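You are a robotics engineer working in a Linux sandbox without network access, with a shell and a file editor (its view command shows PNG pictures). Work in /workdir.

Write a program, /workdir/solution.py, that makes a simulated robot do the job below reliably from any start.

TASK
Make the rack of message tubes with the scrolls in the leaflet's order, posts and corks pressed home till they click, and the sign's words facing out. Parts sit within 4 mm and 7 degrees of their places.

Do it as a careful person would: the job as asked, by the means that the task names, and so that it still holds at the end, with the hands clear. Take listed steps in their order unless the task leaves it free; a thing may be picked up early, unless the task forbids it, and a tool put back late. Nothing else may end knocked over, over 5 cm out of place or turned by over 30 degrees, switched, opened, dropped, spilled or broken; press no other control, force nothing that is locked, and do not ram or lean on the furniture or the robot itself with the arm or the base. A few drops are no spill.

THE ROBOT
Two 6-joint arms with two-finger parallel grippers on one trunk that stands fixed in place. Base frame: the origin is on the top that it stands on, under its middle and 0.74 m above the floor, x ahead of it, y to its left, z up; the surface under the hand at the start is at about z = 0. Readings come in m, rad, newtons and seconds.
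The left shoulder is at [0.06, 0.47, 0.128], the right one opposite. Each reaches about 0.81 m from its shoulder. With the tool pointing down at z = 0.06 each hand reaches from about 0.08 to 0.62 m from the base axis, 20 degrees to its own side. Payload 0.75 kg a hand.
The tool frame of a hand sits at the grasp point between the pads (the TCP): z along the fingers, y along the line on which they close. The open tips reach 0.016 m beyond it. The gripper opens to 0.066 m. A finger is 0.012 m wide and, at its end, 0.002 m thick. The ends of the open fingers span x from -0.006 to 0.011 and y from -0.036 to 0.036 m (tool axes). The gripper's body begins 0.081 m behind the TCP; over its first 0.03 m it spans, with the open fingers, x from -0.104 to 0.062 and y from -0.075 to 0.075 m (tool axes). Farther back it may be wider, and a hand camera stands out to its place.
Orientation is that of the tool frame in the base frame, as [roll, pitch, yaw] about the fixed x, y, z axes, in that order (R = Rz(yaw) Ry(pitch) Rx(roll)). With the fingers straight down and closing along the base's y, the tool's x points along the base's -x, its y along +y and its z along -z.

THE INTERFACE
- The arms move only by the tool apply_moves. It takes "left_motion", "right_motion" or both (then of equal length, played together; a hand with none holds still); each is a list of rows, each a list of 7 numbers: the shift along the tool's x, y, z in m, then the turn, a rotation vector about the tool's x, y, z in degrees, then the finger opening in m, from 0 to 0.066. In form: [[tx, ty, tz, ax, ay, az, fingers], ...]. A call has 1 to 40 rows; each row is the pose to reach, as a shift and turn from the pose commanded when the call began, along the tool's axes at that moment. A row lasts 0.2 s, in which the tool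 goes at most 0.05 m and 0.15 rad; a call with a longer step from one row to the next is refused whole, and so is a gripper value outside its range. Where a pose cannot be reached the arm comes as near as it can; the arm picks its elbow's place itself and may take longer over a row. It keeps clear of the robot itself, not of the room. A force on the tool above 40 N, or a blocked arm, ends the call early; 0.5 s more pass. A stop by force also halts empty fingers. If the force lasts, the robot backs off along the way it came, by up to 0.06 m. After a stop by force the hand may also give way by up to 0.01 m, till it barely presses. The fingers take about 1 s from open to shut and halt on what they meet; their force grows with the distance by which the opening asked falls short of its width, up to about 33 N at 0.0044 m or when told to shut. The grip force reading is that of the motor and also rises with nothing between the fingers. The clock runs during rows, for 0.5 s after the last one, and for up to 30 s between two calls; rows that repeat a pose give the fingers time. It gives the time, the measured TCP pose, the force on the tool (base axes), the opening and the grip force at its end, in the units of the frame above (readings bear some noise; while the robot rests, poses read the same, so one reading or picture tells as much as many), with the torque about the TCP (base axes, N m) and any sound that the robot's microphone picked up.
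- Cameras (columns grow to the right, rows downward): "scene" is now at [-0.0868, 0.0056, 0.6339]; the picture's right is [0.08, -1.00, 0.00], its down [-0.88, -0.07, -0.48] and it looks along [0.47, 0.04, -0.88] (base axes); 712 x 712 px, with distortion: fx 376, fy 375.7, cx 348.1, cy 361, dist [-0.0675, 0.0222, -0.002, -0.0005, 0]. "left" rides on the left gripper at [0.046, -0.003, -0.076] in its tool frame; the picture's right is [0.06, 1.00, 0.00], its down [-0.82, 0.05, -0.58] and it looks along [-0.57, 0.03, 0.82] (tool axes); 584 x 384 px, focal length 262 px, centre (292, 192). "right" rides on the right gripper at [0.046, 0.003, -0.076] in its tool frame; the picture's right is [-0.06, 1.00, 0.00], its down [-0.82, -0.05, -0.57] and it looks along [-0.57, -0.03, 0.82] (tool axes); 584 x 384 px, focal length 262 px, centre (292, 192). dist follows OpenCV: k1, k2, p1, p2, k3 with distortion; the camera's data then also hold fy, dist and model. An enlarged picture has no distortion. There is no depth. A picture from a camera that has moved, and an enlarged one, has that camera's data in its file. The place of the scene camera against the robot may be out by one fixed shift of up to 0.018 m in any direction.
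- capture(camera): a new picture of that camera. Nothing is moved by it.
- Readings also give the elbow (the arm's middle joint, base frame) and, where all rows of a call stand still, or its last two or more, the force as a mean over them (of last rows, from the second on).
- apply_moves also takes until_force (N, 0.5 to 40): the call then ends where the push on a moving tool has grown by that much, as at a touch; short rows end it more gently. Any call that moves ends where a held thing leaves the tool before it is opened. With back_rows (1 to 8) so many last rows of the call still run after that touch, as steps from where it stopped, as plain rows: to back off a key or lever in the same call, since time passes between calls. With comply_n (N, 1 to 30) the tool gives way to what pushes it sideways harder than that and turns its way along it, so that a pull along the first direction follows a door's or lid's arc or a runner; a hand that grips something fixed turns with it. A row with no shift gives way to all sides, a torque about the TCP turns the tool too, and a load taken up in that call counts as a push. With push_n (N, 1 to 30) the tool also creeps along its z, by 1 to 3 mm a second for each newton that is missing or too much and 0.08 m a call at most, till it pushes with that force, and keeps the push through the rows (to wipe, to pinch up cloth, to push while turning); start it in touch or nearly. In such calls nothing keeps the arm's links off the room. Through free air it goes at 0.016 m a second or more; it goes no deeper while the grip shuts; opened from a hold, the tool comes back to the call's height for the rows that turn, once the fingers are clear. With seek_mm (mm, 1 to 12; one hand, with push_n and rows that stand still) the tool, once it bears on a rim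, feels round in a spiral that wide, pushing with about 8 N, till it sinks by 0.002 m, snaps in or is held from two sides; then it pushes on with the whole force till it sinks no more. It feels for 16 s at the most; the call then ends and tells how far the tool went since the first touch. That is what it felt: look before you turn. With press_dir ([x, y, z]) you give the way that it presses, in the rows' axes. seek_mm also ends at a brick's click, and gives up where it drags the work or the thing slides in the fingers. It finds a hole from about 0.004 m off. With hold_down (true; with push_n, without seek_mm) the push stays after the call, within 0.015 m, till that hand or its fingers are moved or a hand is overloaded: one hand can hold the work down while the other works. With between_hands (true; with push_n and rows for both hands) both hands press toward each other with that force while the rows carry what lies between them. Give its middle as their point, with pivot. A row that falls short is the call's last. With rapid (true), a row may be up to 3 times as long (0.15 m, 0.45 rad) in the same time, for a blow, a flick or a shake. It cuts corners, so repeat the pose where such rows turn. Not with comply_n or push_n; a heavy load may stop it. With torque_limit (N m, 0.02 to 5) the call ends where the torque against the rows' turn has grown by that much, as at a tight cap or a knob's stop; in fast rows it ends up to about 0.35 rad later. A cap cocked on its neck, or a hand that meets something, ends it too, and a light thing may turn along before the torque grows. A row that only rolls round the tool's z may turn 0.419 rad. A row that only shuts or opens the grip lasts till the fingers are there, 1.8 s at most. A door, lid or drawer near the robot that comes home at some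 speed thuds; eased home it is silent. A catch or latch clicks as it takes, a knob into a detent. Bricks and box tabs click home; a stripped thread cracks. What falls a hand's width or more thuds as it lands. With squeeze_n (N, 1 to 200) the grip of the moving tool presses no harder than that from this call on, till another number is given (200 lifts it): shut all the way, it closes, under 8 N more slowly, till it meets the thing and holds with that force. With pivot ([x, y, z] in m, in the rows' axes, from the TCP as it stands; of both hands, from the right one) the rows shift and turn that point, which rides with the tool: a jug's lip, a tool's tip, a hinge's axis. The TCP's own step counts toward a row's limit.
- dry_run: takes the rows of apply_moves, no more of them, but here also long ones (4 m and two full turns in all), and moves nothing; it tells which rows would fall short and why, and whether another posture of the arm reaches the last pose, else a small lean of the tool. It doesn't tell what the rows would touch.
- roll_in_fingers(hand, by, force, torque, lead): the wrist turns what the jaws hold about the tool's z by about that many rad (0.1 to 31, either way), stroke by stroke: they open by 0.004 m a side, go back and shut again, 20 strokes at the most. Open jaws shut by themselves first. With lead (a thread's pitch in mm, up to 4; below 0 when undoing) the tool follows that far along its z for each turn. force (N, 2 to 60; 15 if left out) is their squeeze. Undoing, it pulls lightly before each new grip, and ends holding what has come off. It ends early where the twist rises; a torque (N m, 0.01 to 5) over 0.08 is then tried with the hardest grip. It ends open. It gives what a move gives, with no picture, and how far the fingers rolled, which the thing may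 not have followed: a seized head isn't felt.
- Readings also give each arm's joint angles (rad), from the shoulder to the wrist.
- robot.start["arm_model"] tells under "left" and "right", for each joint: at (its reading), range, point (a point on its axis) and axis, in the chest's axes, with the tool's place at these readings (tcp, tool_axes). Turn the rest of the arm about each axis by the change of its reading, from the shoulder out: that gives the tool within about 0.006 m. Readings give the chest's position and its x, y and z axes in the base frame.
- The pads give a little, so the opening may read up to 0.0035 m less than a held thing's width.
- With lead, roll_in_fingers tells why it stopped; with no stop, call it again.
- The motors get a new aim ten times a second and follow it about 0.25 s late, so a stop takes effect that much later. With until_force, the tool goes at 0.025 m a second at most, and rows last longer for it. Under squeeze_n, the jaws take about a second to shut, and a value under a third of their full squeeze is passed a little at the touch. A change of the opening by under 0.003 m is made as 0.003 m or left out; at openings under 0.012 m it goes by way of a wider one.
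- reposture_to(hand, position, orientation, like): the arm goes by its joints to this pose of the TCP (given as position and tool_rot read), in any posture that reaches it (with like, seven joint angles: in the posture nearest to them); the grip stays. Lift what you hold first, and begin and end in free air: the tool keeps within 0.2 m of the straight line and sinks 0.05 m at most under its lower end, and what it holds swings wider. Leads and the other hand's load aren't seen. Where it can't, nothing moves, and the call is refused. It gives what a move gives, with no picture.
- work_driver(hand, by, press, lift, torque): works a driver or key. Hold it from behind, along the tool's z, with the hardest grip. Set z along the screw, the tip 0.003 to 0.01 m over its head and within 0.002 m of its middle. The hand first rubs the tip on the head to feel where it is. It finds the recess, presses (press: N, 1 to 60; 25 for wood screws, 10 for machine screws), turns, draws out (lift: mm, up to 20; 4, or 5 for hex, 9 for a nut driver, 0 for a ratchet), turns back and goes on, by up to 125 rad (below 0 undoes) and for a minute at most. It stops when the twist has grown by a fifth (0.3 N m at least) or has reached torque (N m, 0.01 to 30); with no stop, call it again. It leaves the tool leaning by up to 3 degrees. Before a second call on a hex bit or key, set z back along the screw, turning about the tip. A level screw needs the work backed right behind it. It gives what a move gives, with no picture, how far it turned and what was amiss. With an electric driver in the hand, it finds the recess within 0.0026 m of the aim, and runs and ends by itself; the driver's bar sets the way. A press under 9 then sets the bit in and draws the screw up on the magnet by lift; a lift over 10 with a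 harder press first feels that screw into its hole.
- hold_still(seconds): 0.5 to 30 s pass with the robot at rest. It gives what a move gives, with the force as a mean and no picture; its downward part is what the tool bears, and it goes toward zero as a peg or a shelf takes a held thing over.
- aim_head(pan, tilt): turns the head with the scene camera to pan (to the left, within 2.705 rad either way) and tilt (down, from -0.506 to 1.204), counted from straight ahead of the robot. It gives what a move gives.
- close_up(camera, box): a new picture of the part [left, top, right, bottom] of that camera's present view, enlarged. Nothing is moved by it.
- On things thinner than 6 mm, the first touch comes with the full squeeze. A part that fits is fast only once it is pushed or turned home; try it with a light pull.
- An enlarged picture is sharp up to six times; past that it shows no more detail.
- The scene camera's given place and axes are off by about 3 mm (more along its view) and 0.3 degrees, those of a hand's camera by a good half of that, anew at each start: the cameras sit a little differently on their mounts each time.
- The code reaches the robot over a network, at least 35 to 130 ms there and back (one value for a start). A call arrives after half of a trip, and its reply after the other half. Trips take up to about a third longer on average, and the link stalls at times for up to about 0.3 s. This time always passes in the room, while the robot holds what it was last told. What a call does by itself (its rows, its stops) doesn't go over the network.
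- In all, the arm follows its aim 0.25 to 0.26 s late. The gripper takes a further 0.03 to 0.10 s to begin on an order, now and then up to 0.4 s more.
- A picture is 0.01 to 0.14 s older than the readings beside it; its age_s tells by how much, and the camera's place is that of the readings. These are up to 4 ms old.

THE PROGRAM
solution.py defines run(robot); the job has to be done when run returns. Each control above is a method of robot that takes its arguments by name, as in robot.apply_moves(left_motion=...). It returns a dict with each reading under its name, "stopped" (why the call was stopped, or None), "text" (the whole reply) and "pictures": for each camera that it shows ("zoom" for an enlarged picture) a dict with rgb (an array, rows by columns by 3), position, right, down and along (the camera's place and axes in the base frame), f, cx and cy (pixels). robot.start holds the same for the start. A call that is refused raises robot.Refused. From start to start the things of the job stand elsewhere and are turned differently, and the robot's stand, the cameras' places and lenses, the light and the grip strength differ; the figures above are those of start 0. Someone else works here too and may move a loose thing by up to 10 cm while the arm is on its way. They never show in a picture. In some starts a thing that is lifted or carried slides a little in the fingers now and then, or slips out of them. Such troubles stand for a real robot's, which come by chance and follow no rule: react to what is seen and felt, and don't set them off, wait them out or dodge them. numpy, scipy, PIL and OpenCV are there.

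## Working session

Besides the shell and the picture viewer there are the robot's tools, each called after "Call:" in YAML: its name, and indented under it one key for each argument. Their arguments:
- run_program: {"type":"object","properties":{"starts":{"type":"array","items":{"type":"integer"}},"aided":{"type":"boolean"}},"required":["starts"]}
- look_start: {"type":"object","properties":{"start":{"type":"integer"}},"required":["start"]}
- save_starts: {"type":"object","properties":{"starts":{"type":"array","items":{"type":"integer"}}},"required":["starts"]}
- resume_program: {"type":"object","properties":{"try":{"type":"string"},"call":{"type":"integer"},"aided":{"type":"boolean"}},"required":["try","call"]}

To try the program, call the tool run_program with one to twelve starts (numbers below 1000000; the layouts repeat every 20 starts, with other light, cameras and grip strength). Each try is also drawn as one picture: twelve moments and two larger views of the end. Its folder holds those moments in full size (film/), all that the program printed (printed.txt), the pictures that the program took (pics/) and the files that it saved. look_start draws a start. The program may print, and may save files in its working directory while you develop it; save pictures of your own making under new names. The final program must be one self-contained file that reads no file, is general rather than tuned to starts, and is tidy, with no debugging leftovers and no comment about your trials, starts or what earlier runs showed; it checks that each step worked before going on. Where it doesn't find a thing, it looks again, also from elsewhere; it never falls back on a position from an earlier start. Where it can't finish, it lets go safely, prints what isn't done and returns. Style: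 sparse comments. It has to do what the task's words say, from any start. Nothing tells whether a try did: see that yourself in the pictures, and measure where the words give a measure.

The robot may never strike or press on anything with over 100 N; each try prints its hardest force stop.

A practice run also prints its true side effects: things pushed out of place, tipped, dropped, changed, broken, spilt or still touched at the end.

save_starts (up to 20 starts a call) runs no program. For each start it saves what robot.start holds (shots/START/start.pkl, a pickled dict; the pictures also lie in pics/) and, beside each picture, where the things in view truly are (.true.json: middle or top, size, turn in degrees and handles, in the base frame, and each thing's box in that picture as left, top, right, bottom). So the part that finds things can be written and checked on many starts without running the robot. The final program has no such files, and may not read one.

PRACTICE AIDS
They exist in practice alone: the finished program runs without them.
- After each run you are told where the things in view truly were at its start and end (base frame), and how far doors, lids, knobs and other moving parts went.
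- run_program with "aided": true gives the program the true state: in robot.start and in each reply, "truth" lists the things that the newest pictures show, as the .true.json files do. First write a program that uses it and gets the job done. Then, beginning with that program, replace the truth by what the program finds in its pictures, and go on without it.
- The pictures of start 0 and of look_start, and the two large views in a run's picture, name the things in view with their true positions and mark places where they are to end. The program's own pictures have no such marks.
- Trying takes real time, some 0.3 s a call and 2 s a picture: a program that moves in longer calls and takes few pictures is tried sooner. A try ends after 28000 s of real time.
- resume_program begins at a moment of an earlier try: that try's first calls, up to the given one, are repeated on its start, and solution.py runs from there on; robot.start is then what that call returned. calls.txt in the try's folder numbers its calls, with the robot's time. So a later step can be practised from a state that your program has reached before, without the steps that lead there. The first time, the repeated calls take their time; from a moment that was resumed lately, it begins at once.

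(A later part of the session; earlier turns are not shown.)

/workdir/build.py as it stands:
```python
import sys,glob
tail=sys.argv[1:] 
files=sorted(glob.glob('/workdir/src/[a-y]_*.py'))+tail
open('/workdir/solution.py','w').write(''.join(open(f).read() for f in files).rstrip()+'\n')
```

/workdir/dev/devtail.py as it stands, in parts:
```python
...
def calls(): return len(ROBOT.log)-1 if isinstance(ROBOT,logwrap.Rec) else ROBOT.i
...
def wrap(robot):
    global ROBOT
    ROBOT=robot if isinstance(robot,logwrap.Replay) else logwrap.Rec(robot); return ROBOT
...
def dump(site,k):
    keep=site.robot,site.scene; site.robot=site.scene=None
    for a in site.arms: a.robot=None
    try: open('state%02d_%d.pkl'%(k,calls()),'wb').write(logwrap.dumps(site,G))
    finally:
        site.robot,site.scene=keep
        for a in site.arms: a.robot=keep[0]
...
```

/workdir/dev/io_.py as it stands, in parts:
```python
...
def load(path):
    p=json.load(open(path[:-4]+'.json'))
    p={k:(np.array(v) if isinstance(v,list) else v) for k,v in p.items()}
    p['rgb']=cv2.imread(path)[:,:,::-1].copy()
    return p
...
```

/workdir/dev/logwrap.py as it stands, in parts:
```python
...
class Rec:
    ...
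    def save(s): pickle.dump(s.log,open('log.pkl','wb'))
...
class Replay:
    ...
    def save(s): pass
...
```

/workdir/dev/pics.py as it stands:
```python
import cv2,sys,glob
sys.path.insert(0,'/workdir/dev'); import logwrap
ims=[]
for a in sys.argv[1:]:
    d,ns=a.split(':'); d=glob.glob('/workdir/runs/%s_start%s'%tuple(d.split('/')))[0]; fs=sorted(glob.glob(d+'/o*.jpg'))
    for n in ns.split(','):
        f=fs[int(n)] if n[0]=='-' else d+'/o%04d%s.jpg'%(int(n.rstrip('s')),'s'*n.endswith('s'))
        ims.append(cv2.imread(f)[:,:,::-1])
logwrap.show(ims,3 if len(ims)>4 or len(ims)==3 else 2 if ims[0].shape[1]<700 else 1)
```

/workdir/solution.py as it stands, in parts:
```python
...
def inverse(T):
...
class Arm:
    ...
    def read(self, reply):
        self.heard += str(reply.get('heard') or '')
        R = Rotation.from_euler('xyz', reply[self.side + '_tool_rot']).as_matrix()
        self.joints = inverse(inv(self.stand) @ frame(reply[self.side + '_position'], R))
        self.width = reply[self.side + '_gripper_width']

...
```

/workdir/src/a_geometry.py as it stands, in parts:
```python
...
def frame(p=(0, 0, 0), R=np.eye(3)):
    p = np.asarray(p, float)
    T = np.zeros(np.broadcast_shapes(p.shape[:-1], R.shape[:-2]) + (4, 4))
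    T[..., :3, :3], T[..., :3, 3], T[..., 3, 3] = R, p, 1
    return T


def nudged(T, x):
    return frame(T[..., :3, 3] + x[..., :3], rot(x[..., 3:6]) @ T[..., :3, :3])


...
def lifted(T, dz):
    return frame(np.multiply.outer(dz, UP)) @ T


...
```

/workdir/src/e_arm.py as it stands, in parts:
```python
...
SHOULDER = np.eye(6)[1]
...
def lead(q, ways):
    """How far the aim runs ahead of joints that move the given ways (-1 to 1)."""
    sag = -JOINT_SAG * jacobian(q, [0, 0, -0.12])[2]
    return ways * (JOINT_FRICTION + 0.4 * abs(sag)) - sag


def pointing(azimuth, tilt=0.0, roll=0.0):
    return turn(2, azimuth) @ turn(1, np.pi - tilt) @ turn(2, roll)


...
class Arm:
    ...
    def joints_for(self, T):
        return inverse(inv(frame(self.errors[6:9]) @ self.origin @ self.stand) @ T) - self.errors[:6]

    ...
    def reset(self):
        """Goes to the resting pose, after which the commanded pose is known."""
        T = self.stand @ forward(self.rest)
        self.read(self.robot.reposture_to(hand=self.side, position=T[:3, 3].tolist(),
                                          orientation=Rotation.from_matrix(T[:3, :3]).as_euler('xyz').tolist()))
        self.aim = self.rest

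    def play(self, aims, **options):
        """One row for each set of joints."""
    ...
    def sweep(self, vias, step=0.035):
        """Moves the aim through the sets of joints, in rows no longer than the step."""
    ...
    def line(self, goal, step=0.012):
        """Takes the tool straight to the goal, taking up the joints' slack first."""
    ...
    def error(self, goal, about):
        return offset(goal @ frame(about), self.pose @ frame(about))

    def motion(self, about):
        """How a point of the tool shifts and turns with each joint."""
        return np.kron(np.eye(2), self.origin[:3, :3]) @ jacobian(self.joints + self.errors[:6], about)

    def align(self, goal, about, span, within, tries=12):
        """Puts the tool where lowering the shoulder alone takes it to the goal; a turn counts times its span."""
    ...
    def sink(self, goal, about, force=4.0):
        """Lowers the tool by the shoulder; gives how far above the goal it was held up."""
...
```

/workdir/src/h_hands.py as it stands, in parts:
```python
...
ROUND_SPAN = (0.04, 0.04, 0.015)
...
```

View /workdir/start0/pics/000_scene.png

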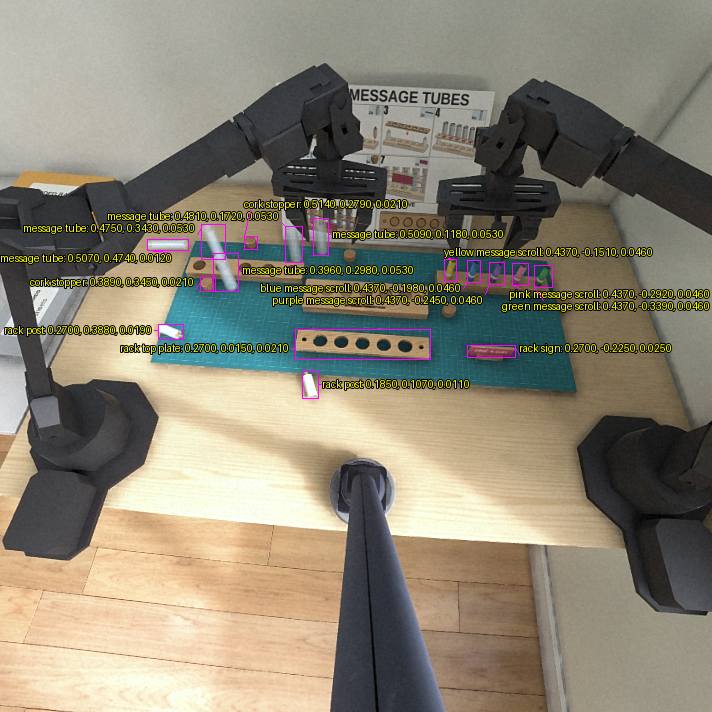

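```bash
cd /workdir; cat runs/010_start3/notes.txt | cut -c1-200; python3 dev/pics.py 010/3:43,52,61,70,131,143
```

```text
[39] SURVEY t[126 398  53]:1.02 t[222 288  12]:1.02 t[-40 292  53]:1.00 t[ 82 105  53]:0.98 t[127  99  53]:0.68 p[-127  304   19]:1.31 p[-151   87   19]:1.28 c[ 17 177  20]:1.36 c[-19 361  20]:1.32 c[
[39] STEP 0 post 0.11
[39] PLAN post cost 5.51 left from [-151.1   87.1   18.6] up -0.0 pitch 60 (array([-90., 360.,  10.]), 1) cpu 0.9
[43]   fit post r7 [ 0.1 -0.3  0.2  5.2 -0.4  6.2] 0.924 
[46]   align True 1 [ 0.3 -0.  -4.5 -2.7  1.8  5.2]
[47]   sink 1 [-0.1 -0.3 -0.5 -1.8  3.   0.6] push -0.856 
[48]   grip 0 16
[52]   fit post r3 [-1.  -0.2 -0.1 -0.6  1.7 -0. ] 0.701 
[52]   fit post r12 [ -0.9  -0.5  -0.3  18.4 -27.6  -0. ] 0.77 
[54]   align True 1 [-0.9  0.4 -3.3  2.  -0.  -0.3]
[55]   sink 1 [-2.3  0.2 -4.4  7.3  8.7  0.1] push 4.01 
[57]   grip 28 28
[58] PLAN post cost 0.0256 left from [-87.7 359.8  35. ] up 1.0 pitch 0 goal cpu 0.2
[61]   fit post r7 [ 0.6 -0.2  0.5  0.5  0.8  0. ] 0.847 
[64]   align True 1 [ 0.5 -0.3 -3.6 -4.2 -8.1 -4. ]
[65]   sink 1 [-0.5  0.3 -0.5  0.  -1.2 -0.1] push -0.958 
[66]   grip 0 16
[70]   fit post r3 [-0.6 -0.3 -0.7 -0.9 -4.3 -0. ] 0.737 
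[70]   fit post r12 [ 1.  -0.1 -2.6  2.2  9.8  0. ] 0.766 
[70]   fit base r5 [-0.3  0.8 -0.5  0.9  0.2  1.4] 0.863 
[73]   align True 2 [ 0.2 -0.2 -1.7 -1.4 -0.6  4.5]
[76]   sink 3 [  1.5   0.1   0.2  -7.1 -12.7   2.4] push 0.59 
[77]    bear [-0. -0. -5.] [ 0.3 -0.3 -0.2 -2.2 -0.6  0. ] 
[78]    bear [-0. -0. -8.] [ 0.   0.  -0.2  0.  -0.   0. ] 
[79]    bear [ -0.  -0. -11.] [ 0.1  0.1 -0.1  1.6 -2.4  1. ] 
[80]    bear [ -0.  -0. -14.] [ 0.   0.  -1.1  0.  -0.   0.1] snap
[81]    bear [-0. -0. -0.] [-0.1  0.1  0.2  1.8 -1.4  1. ] snap
[83]   grip 28 28
[84] STEP 1 post -0.11
[84] PLAN post cost 7.44 left from [-127.4  303.6   18.8] up -0.0 pitch 90 (array([-37.5, 221.7,  19. ]), 0) cpu 1.2
[87]   fit post r7 [ -0.1   0.4   0.7 -10.4  -8.9  -3.5] 0.862 
[90]   align True 1 [ 0.2 -0.4 -3.3 -5.1 -3.9  0.9]
[91]   sink 1 [-0.7  0.2 -0.1  5.5  7.8  0.6] push 2.72 snap
[92]   grip 0 16.4
[96]   fit post r3 [-0.4  0.2 -0.   1.  -0.6  1.8] 0.777 
[96]   fit post r12 [ 0.   0.   0.   2.3 -1.3  3.3] 0.789 
[97]   align True 0 [  1.4  -1.4  -5.9 -11.4  -9.2  -3. ]
[98]   sink 1 [ 1.2 -1.3 -5.8 -2.6 -2.7 -3.2] push 3.95 snap
[100]   grip 28 28.4
[101] PLAN post cost 4.8 left from [-51.2 201.3  19. ] up 0.0 pitch -45 goal cpu 0.9
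[104]   fit post r7 [-1.  -0.3  0.4  1.7 -1.   8.5] 0.849 
[107]   align True 1 [ 0.  -0.6 -2.7 -3.   4.1  2.3]
[108]   sink 1 [-0.2 -0.2 -0.4 -3.2  3.1  4.5] push -2.1 snap
[109]   grip 0 16
[113]   fit post r3 [ 0.6 -0.7 -0.1  1.8  0.8  0. ] 0.548 
[113]   fit post r12 [  0.5  -1.1  -1.7 -35.3 -16.8  -0.2] 0.775 
[113]   fit base r5 [-0.1 -0.9 -0.   0.   0.   2.3] 0.547 
[118]   align True 4 [ 0.1  0.1 -3.4 -3.6  5.   4.2]
[121]   sink 3 [  0.6  -1.6  -0.1 -14.1   2.2   9.6] push 0.0303 
[122]    bear [-0. -0. -5.] [-0.   0.4 -1.9  8.6 -4.7 -2. ] 
[123]    bear [-0. -0. -8.] [-0.1  0.6 -0.2  7.2 -7.5 -3. ] 
[124]    bear [ -0.  -0. -11.] [-0.7  2.  -1.4 13.7 -6.  -9.3] snap
[125]    bear [-0. -0. -0.] [-0.3  0.3  0.3 -1.2  5.2  2.4] snap
[127]   grip 28 28
[128] STEP 2
[128] STEP 3 plate 0
[128] PLAN plate cost 0.749 left from [-95.3   0.1  21.8] up 1.0 pitch 12 goal cpu 0.0
[131]   fit plate r7 [-0.   0.9 -0.8  5.8  0.   1. ] 0.879 
[135]   align True 2 [ 0.3  0.7 -2.7 -0.6  0.7  1.4]
[138]   sink 3 [-1.1  1.5  0.8  6.2  0.1 -0.1] push 0.295 snap
[139]   grip 0 42.8
[143]   fit plate r3 [-0.1 -0.4 -0.3 -1.   0.3  0.8] 0.8 
[143]   fit plate r12 [-0.   0.  -0.1 -1.   0.6  0.3] 0.8 
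[143]   fit base r5 [-2.1 -0.   0.  -0.   0.  -2.7] 0.245 
[143] SETBACK the base is not where it was
[143] RECOVER
```

View /workdir/v/a.png

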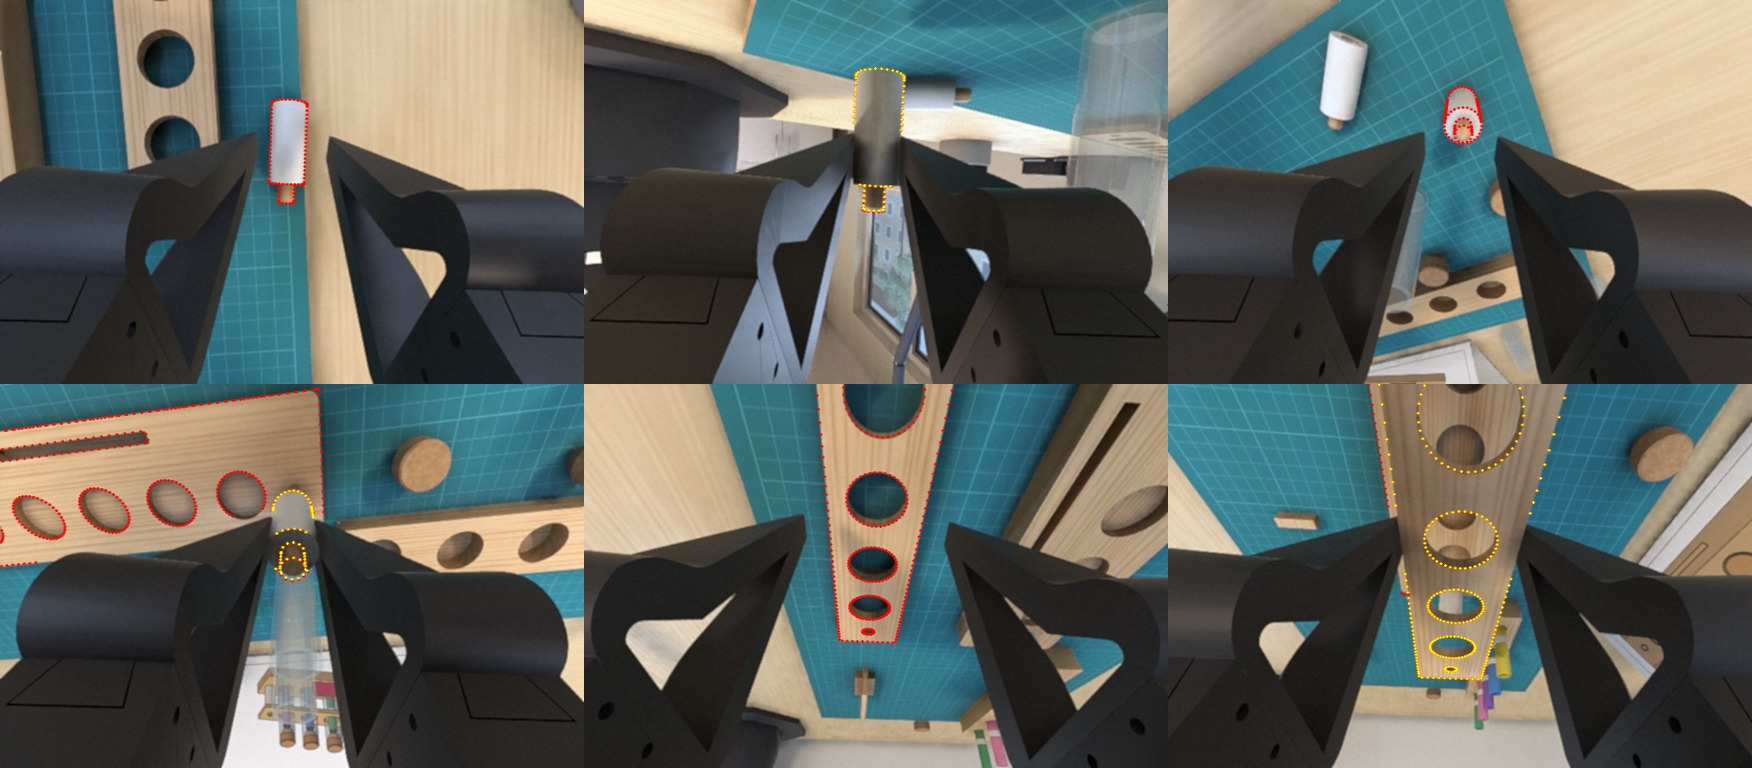

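```bash
cd /workdir; cat > dev/x3.py <<'EOF'

def run(robot):
    robot=wrap(robot)
    arms=[Arm(robot,'left'),Arm(robot,'right')]
    for a in arms: a.reset()
    rnd=np.random.default_rng(int(abs(robot.start['left_position'][0])*1e4))
    about=np.array([0.003,0,0.037]); out=[]
    for arm in arms:
        for k in range(7):
            T0=frame([.37+rnd.uniform(-.03,.03),rnd.uniform(-.1,.1),.19],pointing(-.95*arm.sign,rnd.uniform(-.1,.3),rnd.uniform(-1,1)))
            for var in (0,.5,1):
                T=nudged(T0,np.r_[rnd.normal(0,.002,3),rnd.normal(0,.01,3)])
                q=arm.joints_for(lifted(T0,.05)); arm.sweep([q+lead(q,-.5*SHOULDER)]); arm.line(lifted(T0,.02)); arm.line(lifted(T,.005),.008)
                n=calls(); ok=Arm.align(arm,T,about,ROUND_SPAN,.0005); n=calls()-n
                def err():
                    J=arm.motion(about); e=arm.error(T,about); z=e[2]; e-=J[:,1]*e[2]/J[2,1]; e[2]=z; return e
                e0=err(); q0=arm.joints; now=arm.aim-arm.joints; c=lead(arm.joints,0)
                aim=arm.joints+now+(c-now)*var*(1-SHOULDER)
                if var: arm.play([aim])
                e1=err(); q1=arm.joints
                arm.sink(lifted(T,-.002),about); e2=err()
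                out.append((var,n,e0,e1,e2,q0,q1,arm.joints,now,c,lead(q0,1)-c))
        arm.sweep([arm.joints_for(lifted(T0,.05)),arm.rest])
    pickle.dump(out,open('out.pkl','wb')); robot.save()
EOF
python3 build.py dev/devtail.py dev/x3.py
```

```text
(no output)
```

Call:
run_program:
  starts: [0,1]
  aided: true

```text
start 0: the program crashed; ended at 12 s after 6 calls; force stops 0; side effects: none; picture: runs/012_start0/film.png
truly, at the start (base frame, m): rack top plate middle [0.27, 0.015, 0.021], turned -90.0 degrees; message tube middle [0.475, 0.343, 0.053], turned 100.0 degrees; pink message scroll middle [0.437, -0.292, 0.046], turned -90.0 degrees; message tube middle [0.507, 0.474, 0.012], turned -176.0 degrees; yellow message scroll middle [0.437, -0.151, 0.046], turned -90.0 degrees; message tube middle [0.396, 0.298, 0.053], turned 178.0 degrees; green message scroll middle [0.437, -0.339, 0.046], turned -90.0 degrees; message tube middle [0.509, 0.118, 0.053], turned 161.0 degrees; blue message scroll middle [0.437, -0.198, 0.046], turned -90.0 degrees; message tube middle [0.481, 0.172, 0.053], turned -111.0 degrees; purple message scroll middle [0.437, -0.245, 0.046], turned -90.0 degrees; rack sign middle [0.27, -0.225, 0.025], turned -90.0 degrees; rack post middle [0.185, 0.107, 0.011], turned -71.0 degrees; rack post middle [0.27, 0.388, 0.019], turned 162.0 degrees; cork stopper middle [0.389, 0.345, 0.021], turned -18.0 degrees; cork stopper middle [0.514, 0.279, 0.021], turned 39.0 degrees
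truly, at the end (base frame, m): rack top plate middle [0.27, 0.015, 0.021], turned -90.0 degrees; message tube middle [0.475, 0.343, 0.053], turned 100.0 degrees; pink message scroll middle [0.437, -0.292, 0.046], turned -90.0 degrees; message tube middle [0.507, 0.474, 0.012], turned -176.0 degrees; yellow message scroll middle [0.437, -0.151, 0.046], turned -90.0 degrees; message tube middle [0.396, 0.298, 0.053], turned 178.0 degrees; green message scroll middle [0.437, -0.339, 0.046], turned -90.0 degrees; message tube middle [0.509, 0.118, 0.053], turned 161.0 degrees; blue message scroll middle [0.437, -0.198, 0.046], turned -90.0 degrees; message tube middle [0.481, 0.172, 0.053], turned -111.0 degrees; purple message scroll middle [0.437, -0.245, 0.046], turned -90.0 degrees; rack sign middle [0.27, -0.225, 0.025], turned -90.0 degrees; rack post middle [0.185, 0.107, 0.011], turned -71.0 degrees; rack post middle [0.27, 0.388, 0.019], turned 162.0 degrees; cork stopper middle [0.389, 0.345, 0.021], turned -18.0 degrees; cork stopper middle [0.489, 0.055, 0.021], turned 26.0 degrees
Traceback (most recent call last):
  File "solution.py", line 1740, in run
    n=calls(); ok=Arm.align(arm,T,about,ROUND_SPAN,.0005); n=calls()-n
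                  ~~~~~~~~~^^^^^^^^^^^^^^^^^^^^^^^^^^^^^^
  File "solution.py", line 1659, in <lambda>
    new=lambda *a,**k: f(old,*a,**k)
                       ~^^^^^^^^^^^^
  File "solution.py", line 1672, in _
    n=calls(); r=old(s,goal,about,span,*a); J=s.motion(about); e=s.error(goal,about); z=e[2]; e-=J[:,1]*e[2]/J[2,1]; e[2]=z
                 ~~~^^^^^^^^^^^^^^^^^^^^^^
  File "solution.py", line 942, in align
    self.play([self.joints + step + np.where((least - now) * ways > 0, least, now)])
    ~~~~~~~~~^^^^^^^^^^^^^^^^^^^^^^^^^^^^^^^^^^^^^^^^^^^^^^^^^^^^^^^^^^^^^^^^^^^^^^^
  File "solution.py", line 896, in play
    reply = self.robot.apply_moves(**{self.side + '_motion': rows.tolist()}, **options)
  File "/workdir/dev/logwrap.py", line 9, in f
    r=getattr(s.r,n)(**k); s.log.append((n,k,s.strip(r))); s.truth=r.get('truth'); return r
Refused: row 1 steps farther than a row can; nothing moved

start 1: the program crashed; ended at 37 s after 28 calls; force stops 0; side effects: none; picture: runs/012_start1/film.png
truly, at the start (base frame, m): rack top plate middle [0.27, 0.015, 0.021], turned -90.0 degrees; message tube middle [0.371, 0.306, 0.053], turned -169.0 degrees; pink message scroll middle [0.437, -0.292, 0.046], turned -90.0 degrees; message tube middle [0.489, 0.397, 0.053], turned 82.0 degrees; yellow message scroll middle [0.437, -0.151, 0.046], turned -90.0 degrees; message tube middle [0.351, 0.247, 0.053], turned 26.0 degrees; green message scroll middle [0.437, -0.339, 0.046], turned -90.0 degrees; message tube middle [0.483, 0.153, 0.053], turned 164.0 degrees; blue message scroll middle [0.437, -0.198, 0.046], turned -90.0 degrees; message tube middle [0.5, 0.091, 0.053], turned 12.0 degrees; purple message scroll middle [0.437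, -0.245, 0.046], turned -90.0 degrees; rack sign middle [0.27, -0.225, 0.025], turned -90.0 degrees; rack post middle [0.277, 0.167, 0.019], turned 40.0 degrees; rack post middle [0.268, 0.212, 0.019], turned 153.0 degrees; cork stopper middle [0.501, 0.347, 0.021], turned 47.0 degrees; cork stopper middle [0.351, 0.386, 0.021], turned 54.0 degrees
truly, at the end (base frame, m): rack top plate middle [0.27, 0.015, 0.021], turned -90.0 degrees; message tube middle [0.371, 0.306, 0.053], turned -169.0 degrees; pink message scroll middle [0.437, -0.292, 0.046], turned -90.0 degrees; message tube middle [0.489, 0.397, 0.053], turned 82.0 degrees; yellow message scroll middle [0.437, -0.151, 0.046], turned -90.0 degrees; message tube middle [0.351, 0.247, 0.053], turned 26.0 degrees; green message scroll middle [0.437, -0.339, 0.046], turned -90.0 degrees; message tube middle [0.483, 0.153, 0.053], turned 164.0 degrees; blue message scroll middle [0.437, -0.198, 0.046], turned -90.0 degrees; message tube middle [0.5, 0.091, 0.053], turned 12.0 degrees; purple message scroll middle [0.437, -0.245, 0.046], turned -90.0 degrees; rack sign middle [0.27, -0.225, 0.025], turned -90.0 degrees; rack post middle [0.277, 0.167, 0.019], turned 40.0 degrees; rack post middle [0.268, 0.212, 0.019], turned 153.0 degrees; cork stopper middle [0.501, 0.347, 0.021], turned 47.0 degrees; cork stopper middle [0.351, 0.386, 0.021], turned 54.0 degrees
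Traceback (most recent call last):
  File "solution.py", line 1740, in run
    n=calls(); ok=Arm.align(arm,T,about,ROUND_SPAN,.0005); n=calls()-n
                  ~~~~~~~~~^^^^^^^^^^^^^^^^^^^^^^^^^^^^^^
  File "solution.py", line 1659, in <lambda>
    new=lambda *a,**k: f(old,*a,**k)
                       ~^^^^^^^^^^^^
  File "solution.py", line 1672, in _
    n=calls(); r=old(s,goal,about,span,*a); J=s.motion(about); e=s.error(goal,about); z=e[2]; e-=J[:,1]*e[2]/J[2,1]; e[2]=z
                 ~~~^^^^^^^^^^^^^^^^^^^^^^
  File "solution.py", line 942, in align
    self.play([self.joints + step + np.where((least - now) * ways > 0, least, now)])
    ~~~~~~~~~^^^^^^^^^^^^^^^^^^^^^^^^^^^^^^^^^^^^^^^^^^^^^^^^^^^^^^^^^^^^^^^^^^^^^^^
  File "solution.py", line 896, in play
    reply = self.robot.apply_moves(**{self.side + '_motion': rows.tolist()}, **options)
  File "/workdir/dev/logwrap.py", line 9, in f
    r=getattr(s.r,n)(**k); s.log.append((n,k,s.strip(r))); s.truth=r.get('truth'); return r
Refused: row 1 steps farther than a row can; nothing moved
```

```bash
cd /workdir; cut -c1-400 runs/012_start0/calls.txt; cat runs/012_start1/notes.txt; ls runs/012_start0; python3 - <<'EOF'
exec(open('/workdir/solution.py').read())
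np.set_printoptions(precision=3)
st=frame([0.06,0.47,0.128])
for t in (-.1,0,.1,.3):
  T0=frame([.37,0,.19],pointing(-.95,t,0.5)); print(inverse(inv(st)@T0), inverse(inv(st)@lifted(T0,.05)))
EOF
```

```text
1 1.9 s reposture_to
2 3.5 s reposture_to
3 7.8 s apply_moves
4 9.8 s apply_moves
5 11.9 s apply_moves
[5]   align True 0 [-0.3 -0.1 -2.4 -5.3 -6.3 -4.8]
[8]   sink 3 [ 0.3  0.5  0.5 -7.5 -5.1 -2.8] push 2.49 
[11]   align True 0 [-0.   0.3 -4.1 -6.8 -4.3  3.3]
[14]   sink 2 [  0.2  -0.    2.6 -15.5  -9.9   1.4] push -1.69 
[20]   align True 3 [-0.4  0.   0.6  2.5 -0.8 -0. ]
[24]   sink 3 [-0.4 -0.1  1.9 -4.1 -5.7 -1. ] push -0.449 
calls.txt
film
film.png
pics
printed.txt
solution.py
[-0.986  0.953  0.197 -0.004  2.091  0.462] [-0.986  0.884  0.197 -0.004  2.161  0.461]
[-0.988  0.938  0.197  0.     2.006  0.462] [-0.988  0.868  0.197  0.     2.077  0.462]
[-0.989  0.82   0.412  0.004  1.81   0.462] [-0.989  0.854  0.197  0.004  1.991  0.463]
[-0.992  0.538  0.947  0.013  1.358  0.457] [-0.992  0.591  0.685  0.012  1.566  0.46 ]
```

```bash
cd /workdir; cat > dev/x3.py <<'EOF'

def run(robot):
    robot=wrap(robot)
    arms=[Arm(robot,'left'),Arm(robot,'right')]
    for a in arms: a.reset()
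    rnd=np.random.default_rng(int(abs(robot.start['left_position'][0])*1e4))
    about=np.array([0.003,0,0.037]); out=[]
    try:
      for arm in arms:
        for k in range(8):
            while 1:
                p=np.array([.37+rnd.uniform(-.03,.03),arm.sign*rnd.uniform(0,.12),.12]); d=p-arm.shoulder
                T0=frame(p,pointing(np.arctan2(d[1],d[0]),rnd.uniform(-.1,.3),rnd.uniform(-1,1)))
                if arm.joints_for(lifted(T0,.04))[2]>.6: break
            for var in (0,.5,1):
                T=nudged(T0,np.r_[rnd.normal(0,.002,3),rnd.normal(0,.01,3)])
                q=arm.joints_for(lifted(T0,.04)); arm.sweep([q+lead(q,-.5*SHOULDER)]); arm.line(lifted(T0,.02)); el=arm.error(lifted(T0,.02),about); arm.line(lifted(T,.005),.008)
                em=arm.error(lifted(T,.005),about)
                n=calls(); ok=Arm.align(arm,T,about,ROUND_SPAN,.0005); n=calls()-n
                def err():
                    J=arm.motion(about); e=arm.error(T,about); z=e[2]; e-=J[:,1]*e[2]/J[2,1]; e[2]=z; return e
                e0=err(); q0=arm.joints; now=arm.aim-arm.joints; c=lead(arm.joints,0)
                aim=arm.joints+now+(c-now)*var*(1-SHOULDER)
                if var: arm.play([aim])
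                e1=err(); q1=arm.joints
                arm.sink(lifted(T,-.002),about); e2=err()
                out.append((var,n,e0,e1,e2,q0,q1,arm.joints,now,c,lead(q0,1)-c,el,em))
        arm.sweep([arm.joints_for(lifted(T0,.04)),arm.rest])
    finally:
      pickle.dump(out,open('out.pkl','wb')); robot.save()
EOF
python3 build.py dev/devtail.py dev/x3.py
```

```text
(no output)
```

Call:
run_program:
  starts: [0,1]
  aided: true

```text
start 0: the program ran to its end; ended at 408 s after 443 calls; force stops 0; side effects: none; picture: runs/013_start0/film.png
truly, at the start (base frame, m): rack top plate middle [0.27, 0.015, 0.021], turned -90.0 degrees; message tube middle [0.475, 0.343, 0.053], turned 100.0 degrees; pink message scroll middle [0.437, -0.292, 0.046], turned -90.0 degrees; message tube middle [0.507, 0.474, 0.012], turned -176.0 degrees; yellow message scroll middle [0.437, -0.151, 0.046], turned -90.0 degrees; message tube middle [0.396, 0.298, 0.053], turned 178.0 degrees; green message scroll middle [0.437, -0.339, 0.046], turned -90.0 degrees; message tube middle [0.509, 0.118, 0.053], turned 161.0 degrees; blue message scroll middle [0.437, -0.198, 0.046], turned -90.0 degrees; message tube middle [0.481, 0.172, 0.053], turned -111.0 degrees; purple message scroll middle [0.437, -0.245, 0.046], turned -90.0 degrees; rack sign middle [0.27, -0.225, 0.025], turned -90.0 degrees; rack post middle [0.185, 0.107, 0.011], turned -71.0 degrees; rack post middle [0.27, 0.388, 0.019], turned 162.0 degrees; cork stopper middle [0.389, 0.345, 0.021], turned -18.0 degrees; cork stopper middle [0.514, 0.279, 0.021], turned 39.0 degrees
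truly, at the end (base frame, m): rack top plate middle [0.27, 0.015, 0.021], turned -90.0 degrees; message tube middle [0.475, 0.343, 0.053], turned 100.0 degrees; pink message scroll middle [0.437, -0.292, 0.046], turned -90.0 degrees; message tube middle [0.507, 0.474, 0.012], turned -176.0 degrees; yellow message scroll middle [0.437, -0.151, 0.046], turned -90.0 degrees; message tube middle [0.396, 0.298, 0.053], turned 178.0 degrees; green message scroll middle [0.437, -0.339, 0.046], turned -90.0 degrees; message tube middle [0.509, 0.118, 0.053], turned 161.0 degrees; blue message scroll middle [0.437, -0.198, 0.046], turned -90.0 degrees; message tube middle [0.481, 0.172, 0.053], turned -111.0 degrees; purple message scroll middle [0.437, -0.245, 0.046], turned -90.0 degrees; rack sign middle [0.27, -0.225, 0.025], turned -90.0 degrees; rack post middle [0.185, 0.107, 0.011], turned -71.0 degrees; rack post middle [0.27, 0.388, 0.019], turned 162.0 degrees; cork stopper middle [0.389, 0.345, 0.021], turned -18.0 degrees; cork stopper middle [0.514, 0.279, 0.021], turned 39.0 degrees

start 1: the program ran to its end; ended at 428 s after 419 calls; force stops 0; side effects: none; picture: runs/013_start1/film.png
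truly, at the start (base frame, m): rack top plate middle [0.27, 0.015, 0.021], turned -90.0 degrees; message tube middle [0.371, 0.306, 0.053], turned -169.0 degrees; pink message scroll middle [0.437, -0.292, 0.046], turned -90.0 degrees; message tube middle [0.489, 0.397, 0.053], turned 82.0 degrees; yellow message scroll middle [0.437, -0.151, 0.046], turned -90.0 degrees; message tube middle [0.351, 0.247, 0.053], turned 26.0 degrees; green message scroll middle [0.437, -0.339, 0.046], turned -90.0 degrees; message tube middle [0.483, 0.153, 0.053], turned 164.0 degrees; blue message scroll middle [0.437, -0.198, 0.046], turned -90.0 degrees; message tube middle [0.5, 0.091, 0.053], turned 12.0 degrees; purple message scroll middle [0.437, -0.245, 0.046], turned -90.0 degrees; rack sign middle [0.27, -0.225, 0.025], turned -90.0 degrees; rack post middle [0.277, 0.167, 0.019], turned 40.0 degrees; rack post middle [0.268, 0.212, 0.019], turned 153.0 degrees; cork stopper middle [0.501, 0.347, 0.021], turned 47.0 degrees; cork stopper middle [0.351, 0.386, 0.021], turned 54.0 degrees
truly, at the end (base frame, m): rack top plate middle [0.27, 0.015, 0.021], turned -90.0 degrees; message tube middle [0.371, 0.306, 0.053], turned -169.0 degrees; pink message scroll middle [0.437, -0.292, 0.046], turned -90.0 degrees; message tube middle [0.489, 0.397, 0.053], turned 82.0 degrees; yellow message scroll middle [0.437, -0.151, 0.046], turned -90.0 degrees; message tube middle [0.351, 0.247, 0.053], turned 26.0 degrees; green message scroll middle [0.437, -0.339, 0.046], turned -90.0 degrees; message tube middle [0.483, 0.153, 0.053], turned 164.0 degrees; blue message scroll middle [0.437, -0.198, 0.046], turned -90.0 degrees; message tube middle [0.5, 0.091, 0.053],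 turned 12.0 degrees; purple message scroll middle [0.437, -0.245, 0.046], turned -90.0 degrees; rack sign middle [0.27, -0.225, 0.025], turned -90.0 degrees; rack post middle [0.277, 0.167, 0.019], turned 40.0 degrees; rack post middle [0.268, 0.212, 0.019], turned 153.0 degrees; cork stopper middle [0.501, 0.347, 0.021], turned 47.0 degrees; cork stopper middle [0.351, 0.386, 0.021], turned 54.0 degrees
```

```bash
cd /workdir; cat > dev/u10.py <<'EOF'
import pickle,glob,sys,numpy as np
np.set_printoptions(precision=1,suppress=True,linewidth=200)
o=[r for f in glob.glob('runs/%s_*/out.pkl'%sys.argv[1]) for r in pickle.load(open(f,'rb'))]
for v in sorted({r[0] for r in o}):
    R=[r for r in o if r[0]==v]; A=lambda k:np.array([r[k] for r in R])
    print('var',v,len(R),'calls',A(1).mean(),A(1).max())
    for k in (2,3,4):
        d=np.hypot(A(k)[:,0],A(k)[:,1])*1e3; print('  lat',np.percentile(d,[25,50,75,90,100]),'z',np.percentile(A(k)[:,2]*1e3,[0,10,50,90,100]))
    print('  dq relax',(A(6)-A(5)).std(0)*1e3,'dq sink mean',(A(7)-A(6)).mean(0)*1e3,'sd',(A(7)-A(6)).std(0)*1e3)
A=lambda k:np.array([r[k] for r in o])
for k in (11,12): print('line err mean',A(k).mean(0)*1e3,'sd',A(k).std(0)*1e3,'max',abs(A(k)).max(0)*1e3)
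print('centre',A(9).mean(0)*1e3,'half',A(10).mean(0)*1e3,'now',A(8).mean(0)*1e3,A(8).std(0)*1e3)
EOF
python3 dev/u10.py 013
```

```text
var 0 32 calls 2.25 12
  lat [0.2 0.3 0.4 0.4 0.5] z [-5.8 -5.3 -2.   1.   4.9]
  lat [0.2 0.3 0.4 0.4 0.5] z [-5.8 -5.3 -2.   1.   4.9]
  lat [0.6 0.8 1.1 1.5 1.7] z [1.4 1.6 2.2 4.  4.9]
  dq relax [0. 0. 0. 0. 0. 0.] dq sink mean [-0.5  6.8  3.2  0.5 -3.3 -0. ] sd [1.4 4.8 3.5 2.3 3.7 2.2]
var 0.5 32 calls 4.0625 12
  lat [0.3 0.4 0.4 0.5 1.6] z [-5.4 -3.7 -1.1  1.6  3.6]
  lat [0.4 0.5 0.7 1.1 2. ] z [-4.7 -3.3 -1.   1.6  3.6]
  lat [0.5 0.7 1.  1.4 1.6] z [1.5 1.7 2.5 4.4 5.3]
  dq relax [0.5 1.8 1.9 0.7 2.4 1.2] dq sink mean [ 0.1  6.1  1.7 -0.3 -2.1  0.2] sd [0.6 4.  2.2 1.8 3.4 0.9]
var 1 32 calls 3.28125 12
  lat [0.2 0.3 0.4 0.4 0.8] z [-6.5 -4.2 -1.8  1.1  3.7]
  lat [0.3 0.4 0.6 1.  1.5] z [-4.9 -4.1 -1.8  0.9  3.6]
  lat [0.3 0.5 1.  1.1 1.4] z [1.4 1.5 2.6 4.2 4.8]
  dq relax [0.4 1.2 1.7 1.  2.6 1.2] dq sink mean [-0.   9.2 -1.  -0.5  1.   0.1] sd [0.6 4.5 2.4 1.7 3.2 1.3]
line err mean [-0.  -0.   0.7  0.6 -0.9 -0.5] sd [0.5 0.6 1.4 3.5 2.3 2.9] max [1.4 1.4 4.2 9.  5.9 7.3]
line err mean [ 0.  -0.   0.2  0.4  0.  -0. ] sd [0.6 0.6 1.3 3.  2.6 2.9] max [2.  1.6 4.  8.6 6.1 7.3]
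centre [  0.  -23.2  -6.7  -0.   -0.5   0. ] half [ 3.7 18.8  8.8  2.5  5.1  5.6] now [ -0.4 -16.7  -1.1  -0.1  -3.5  -0.1] [ 2.7 16.   6.2  3.   4.5  3.8]
```

```bash
cd /workdir; cat > dev/x4.py <<'EOF'

def run(robot):
    robot=wrap(robot)
    arms=[Arm(robot,'left'),Arm(robot,'right')]
    for a in arms: a.reset()
    rnd=np.random.default_rng(int(abs(robot.start['left_position'][0])*1e4))
    about=np.array([0.003,0,0.037]); out=[]
    try:
      for arm in arms:
        for k in range(6):
            while 1:
                p=np.array([.37+rnd.uniform(-.03,.03),arm.sign*rnd.uniform(0,.15),.12]); d=p-arm.shoulder
                T0=frame(p,pointing(np.arctan2(d[1],d[0]),rnd.uniform(-.1,.3),rnd.uniform(-1,1)))
                if arm.joints_for(lifted(T0,.04))[2]>.6: break
            q=arm.joints_for(lifted(T0,.04)); arm.sweep([q+lead(q,-.5*SHOULDER)]); arm.line(lifted(T0,.02))
            for var in range(4):
                T=nudged(T0,np.r_[rnd.normal(0,.001,3),rnd.normal(0,.005,3)])
                q=arm.joints_for(T); d=q-arm.joints_for(lifted(T,.008)); w=np.where(d<0,-1,1)
                big=w*np.maximum(abs(d),[.008,.012,.012,.015,.015,.015] if var!=2 else [.016,.02,.02,.03,.03,.03])
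                L=lambda ways: lead(q,ways)
                if var in(0,2): rows=[q-big+L(-w)]*2+[q-big+L(w),q-.6*d+L(w),q+L(w)]
                if var==1: rows=[q-big+L(-w)]*2+[q-big+L(w),q-.6*d+L(w),q-.3*d+L(w*np.clip(abs(d)/.004,0,1)),q+L(w*np.clip(abs(d)/.004,0,1))]
                if var==3: rows=[q-big+L(-w)]*2+[q+L(w)]
                c=np.zeros(6); es=[]; qs=[]
                for it in range(7):
                    arm.play([r+c for r in rows]); es.append(arm.error(T,about)); qs.append(q-arm.joints)
                    if it in(0,1,2,3): c=c+(q-arm.joints)*[.9,.7,.5,.5][it]
                out.append((var,np.array(es),np.array(qs),d))
        arm.sweep([arm.joints_for(lifted(T0,.04)),arm.rest])
    finally:
      pickle.dump(out,open('out.pkl','wb')); robot.save()
EOF
python3 build.py dev/devtail.py dev/x4.py
cat > dev/u11.py <<'EOF'
import pickle,glob,sys,numpy as np
np.set_printoptions(precision=2,suppress=True,linewidth=200)
o=[r for f in glob.glob('runs/%s_*/out.pkl'%sys.argv[1]) for r in pickle.load(open(f,'rb'))]
for v in sorted({r[0] for r in o}):
    E=np.array([r[1] for r in o if r[0]==v])*1e3; Q=np.array([r[2] for r in o if r[0]==v])*1e3
    d=np.hypot(E[...,0],E[...,1])
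    print('var',v,len(E),'lat median',np.median(d,0),'p90',np.percentile(d,90,0),'z rms',np.sqrt((E[...,2]**2).mean(0)))
    print('   q rms first',np.sqrt((Q[:,0]**2).mean(0)),'late',np.sqrt((Q[:,4:]**2).mean((0,1))),'repeat',Q[:,4:].std(1).mean(0))
EOF
```

```text
(no output)
```

Call:
run_program:
  starts: [1]
  aided: true

```text
start 1: the program ran to its end; ended at 589 s after 364 calls; force stops 0; side effects: none; picture: runs/014_start1/film.png
truly, at the start (base frame, m): rack top plate middle [0.27, 0.015, 0.021], turned -90.0 degrees; message tube middle [0.371, 0.306, 0.053], turned -169.0 degrees; pink message scroll middle [0.437, -0.292, 0.046], turned -90.0 degrees; message tube middle [0.489, 0.397, 0.053], turned 82.0 degrees; yellow message scroll middle [0.437, -0.151, 0.046], turned -90.0 degrees; message tube middle [0.351, 0.247, 0.053], turned 26.0 degrees; green message scroll middle [0.437, -0.339, 0.046], turned -90.0 degrees; message tube middle [0.483, 0.153, 0.053], turned 164.0 degrees; blue message scroll middle [0.437, -0.198, 0.046], turned -90.0 degrees; message tube middle [0.5, 0.091, 0.053], turned 12.0 degrees; purple message scroll middle [0.437, -0.245, 0.046], turned -90.0 degrees; rack sign middle [0.27, -0.225, 0.025], turned -90.0 degrees; rack post middle [0.277, 0.167, 0.019], turned 40.0 degrees; rack post middle [0.268, 0.212, 0.019], turned 153.0 degrees; cork stopper middle [0.501, 0.347, 0.021], turned 47.0 degrees; cork stopper middle [0.351, 0.386, 0.021], turned 54.0 degrees
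truly, at the end (base frame, m): rack top plate middle [0.27, 0.015, 0.021], turned -90.0 degrees; message tube middle [0.371, 0.306, 0.053], turned -169.0 degrees; pink message scroll middle [0.437, -0.292, 0.046], turned -90.0 degrees; message tube middle [0.489, 0.397, 0.053], turned 82.0 degrees; yellow message scroll middle [0.437, -0.151, 0.046], turned -90.0 degrees; message tube middle [0.351, 0.247, 0.053], turned 26.0 degrees; green message scroll middle [0.437, -0.339, 0.046], turned -90.0 degrees; message tube middle [0.483, 0.153, 0.053], turned 164.0 degrees; blue message scroll middle [0.437, -0.198, 0.046], turned -90.0 degrees; message tube middle [0.5, 0.091, 0.053], turned 12.0 degrees; purple message scroll middle [0.437, -0.245, 0.046], turned -90.0 degrees; rack sign middle [0.27, -0.225, 0.025], turned -90.0 degrees; rack post middle [0.277, 0.167, 0.019], turned 40.0 degrees; rack post middle [0.268, 0.212, 0.019], turned 153.0 degrees; cork stopper middle [0.501, 0.347, 0.021], turned 47.0 degrees; cork stopper middle [0.351, 0.386, 0.021], turned 54.0 degrees
```

```bash
cd /workdir; python3 dev/u11.py 014
```

```text
var 0 12 lat median [0.76 0.68 0.48 0.5  0.73 0.54 0.47] p90 [0.84 1.22 0.91 0.83 1.11 1.08 0.93] z rms [0.85 0.64 0.69 0.63 0.75 0.77 0.54]
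   q rms first [1.58 2.71 3.65 3.3  3.58 4.47] late [1.38 2.14 3.5  2.59 3.12 3.17] repeat [0.61 1.33 2.46 1.64 2.02 1.58]
var 1 12 lat median [0.71 0.67 0.46 0.45 0.54 0.63 0.31] p90 [1.56 1.23 0.93 1.23 1.01 1.01 0.62] z rms [1.55 1.5  1.17 0.47 0.61 0.76 1.21]
   q rms first [2.12 3.73 4.24 2.31 4.89 2.17] late [1.17 2.04 3.75 1.96 3.48 1.88] repeat [0.58 1.15 2.76 1.5  2.68 1.03]
var 2 12 lat median [0.75 0.62 0.62 0.64 0.45 0.64 0.59] p90 [1.12 1.03 0.99 1.   0.69 0.94 0.98] z rms [0.96 0.5  0.51 0.53 0.9  0.47 0.34]
   q rms first [1.84 2.94 3.52 2.9  3.48 3.48] late [1.5  2.27 4.38 3.36 4.24 3.31] repeat [0.79 1.24 2.54 1.54 2.27 1.88]
var 3 12 lat median [0.75 0.55 0.63 0.66 0.56 0.81 0.7 ] p90 [1.22 1.21 0.79 1.08 1.02 1.1  1.27] z rms [1.34 0.78 0.84 0.75 1.08 0.93 0.67]
   q rms first [0.97 4.1  4.36 2.09 4.62 3.33] late [1.6  2.5  4.51 2.15 3.68 3.25] repeat [1.   1.6  2.8  1.45 2.33 1.95]
```

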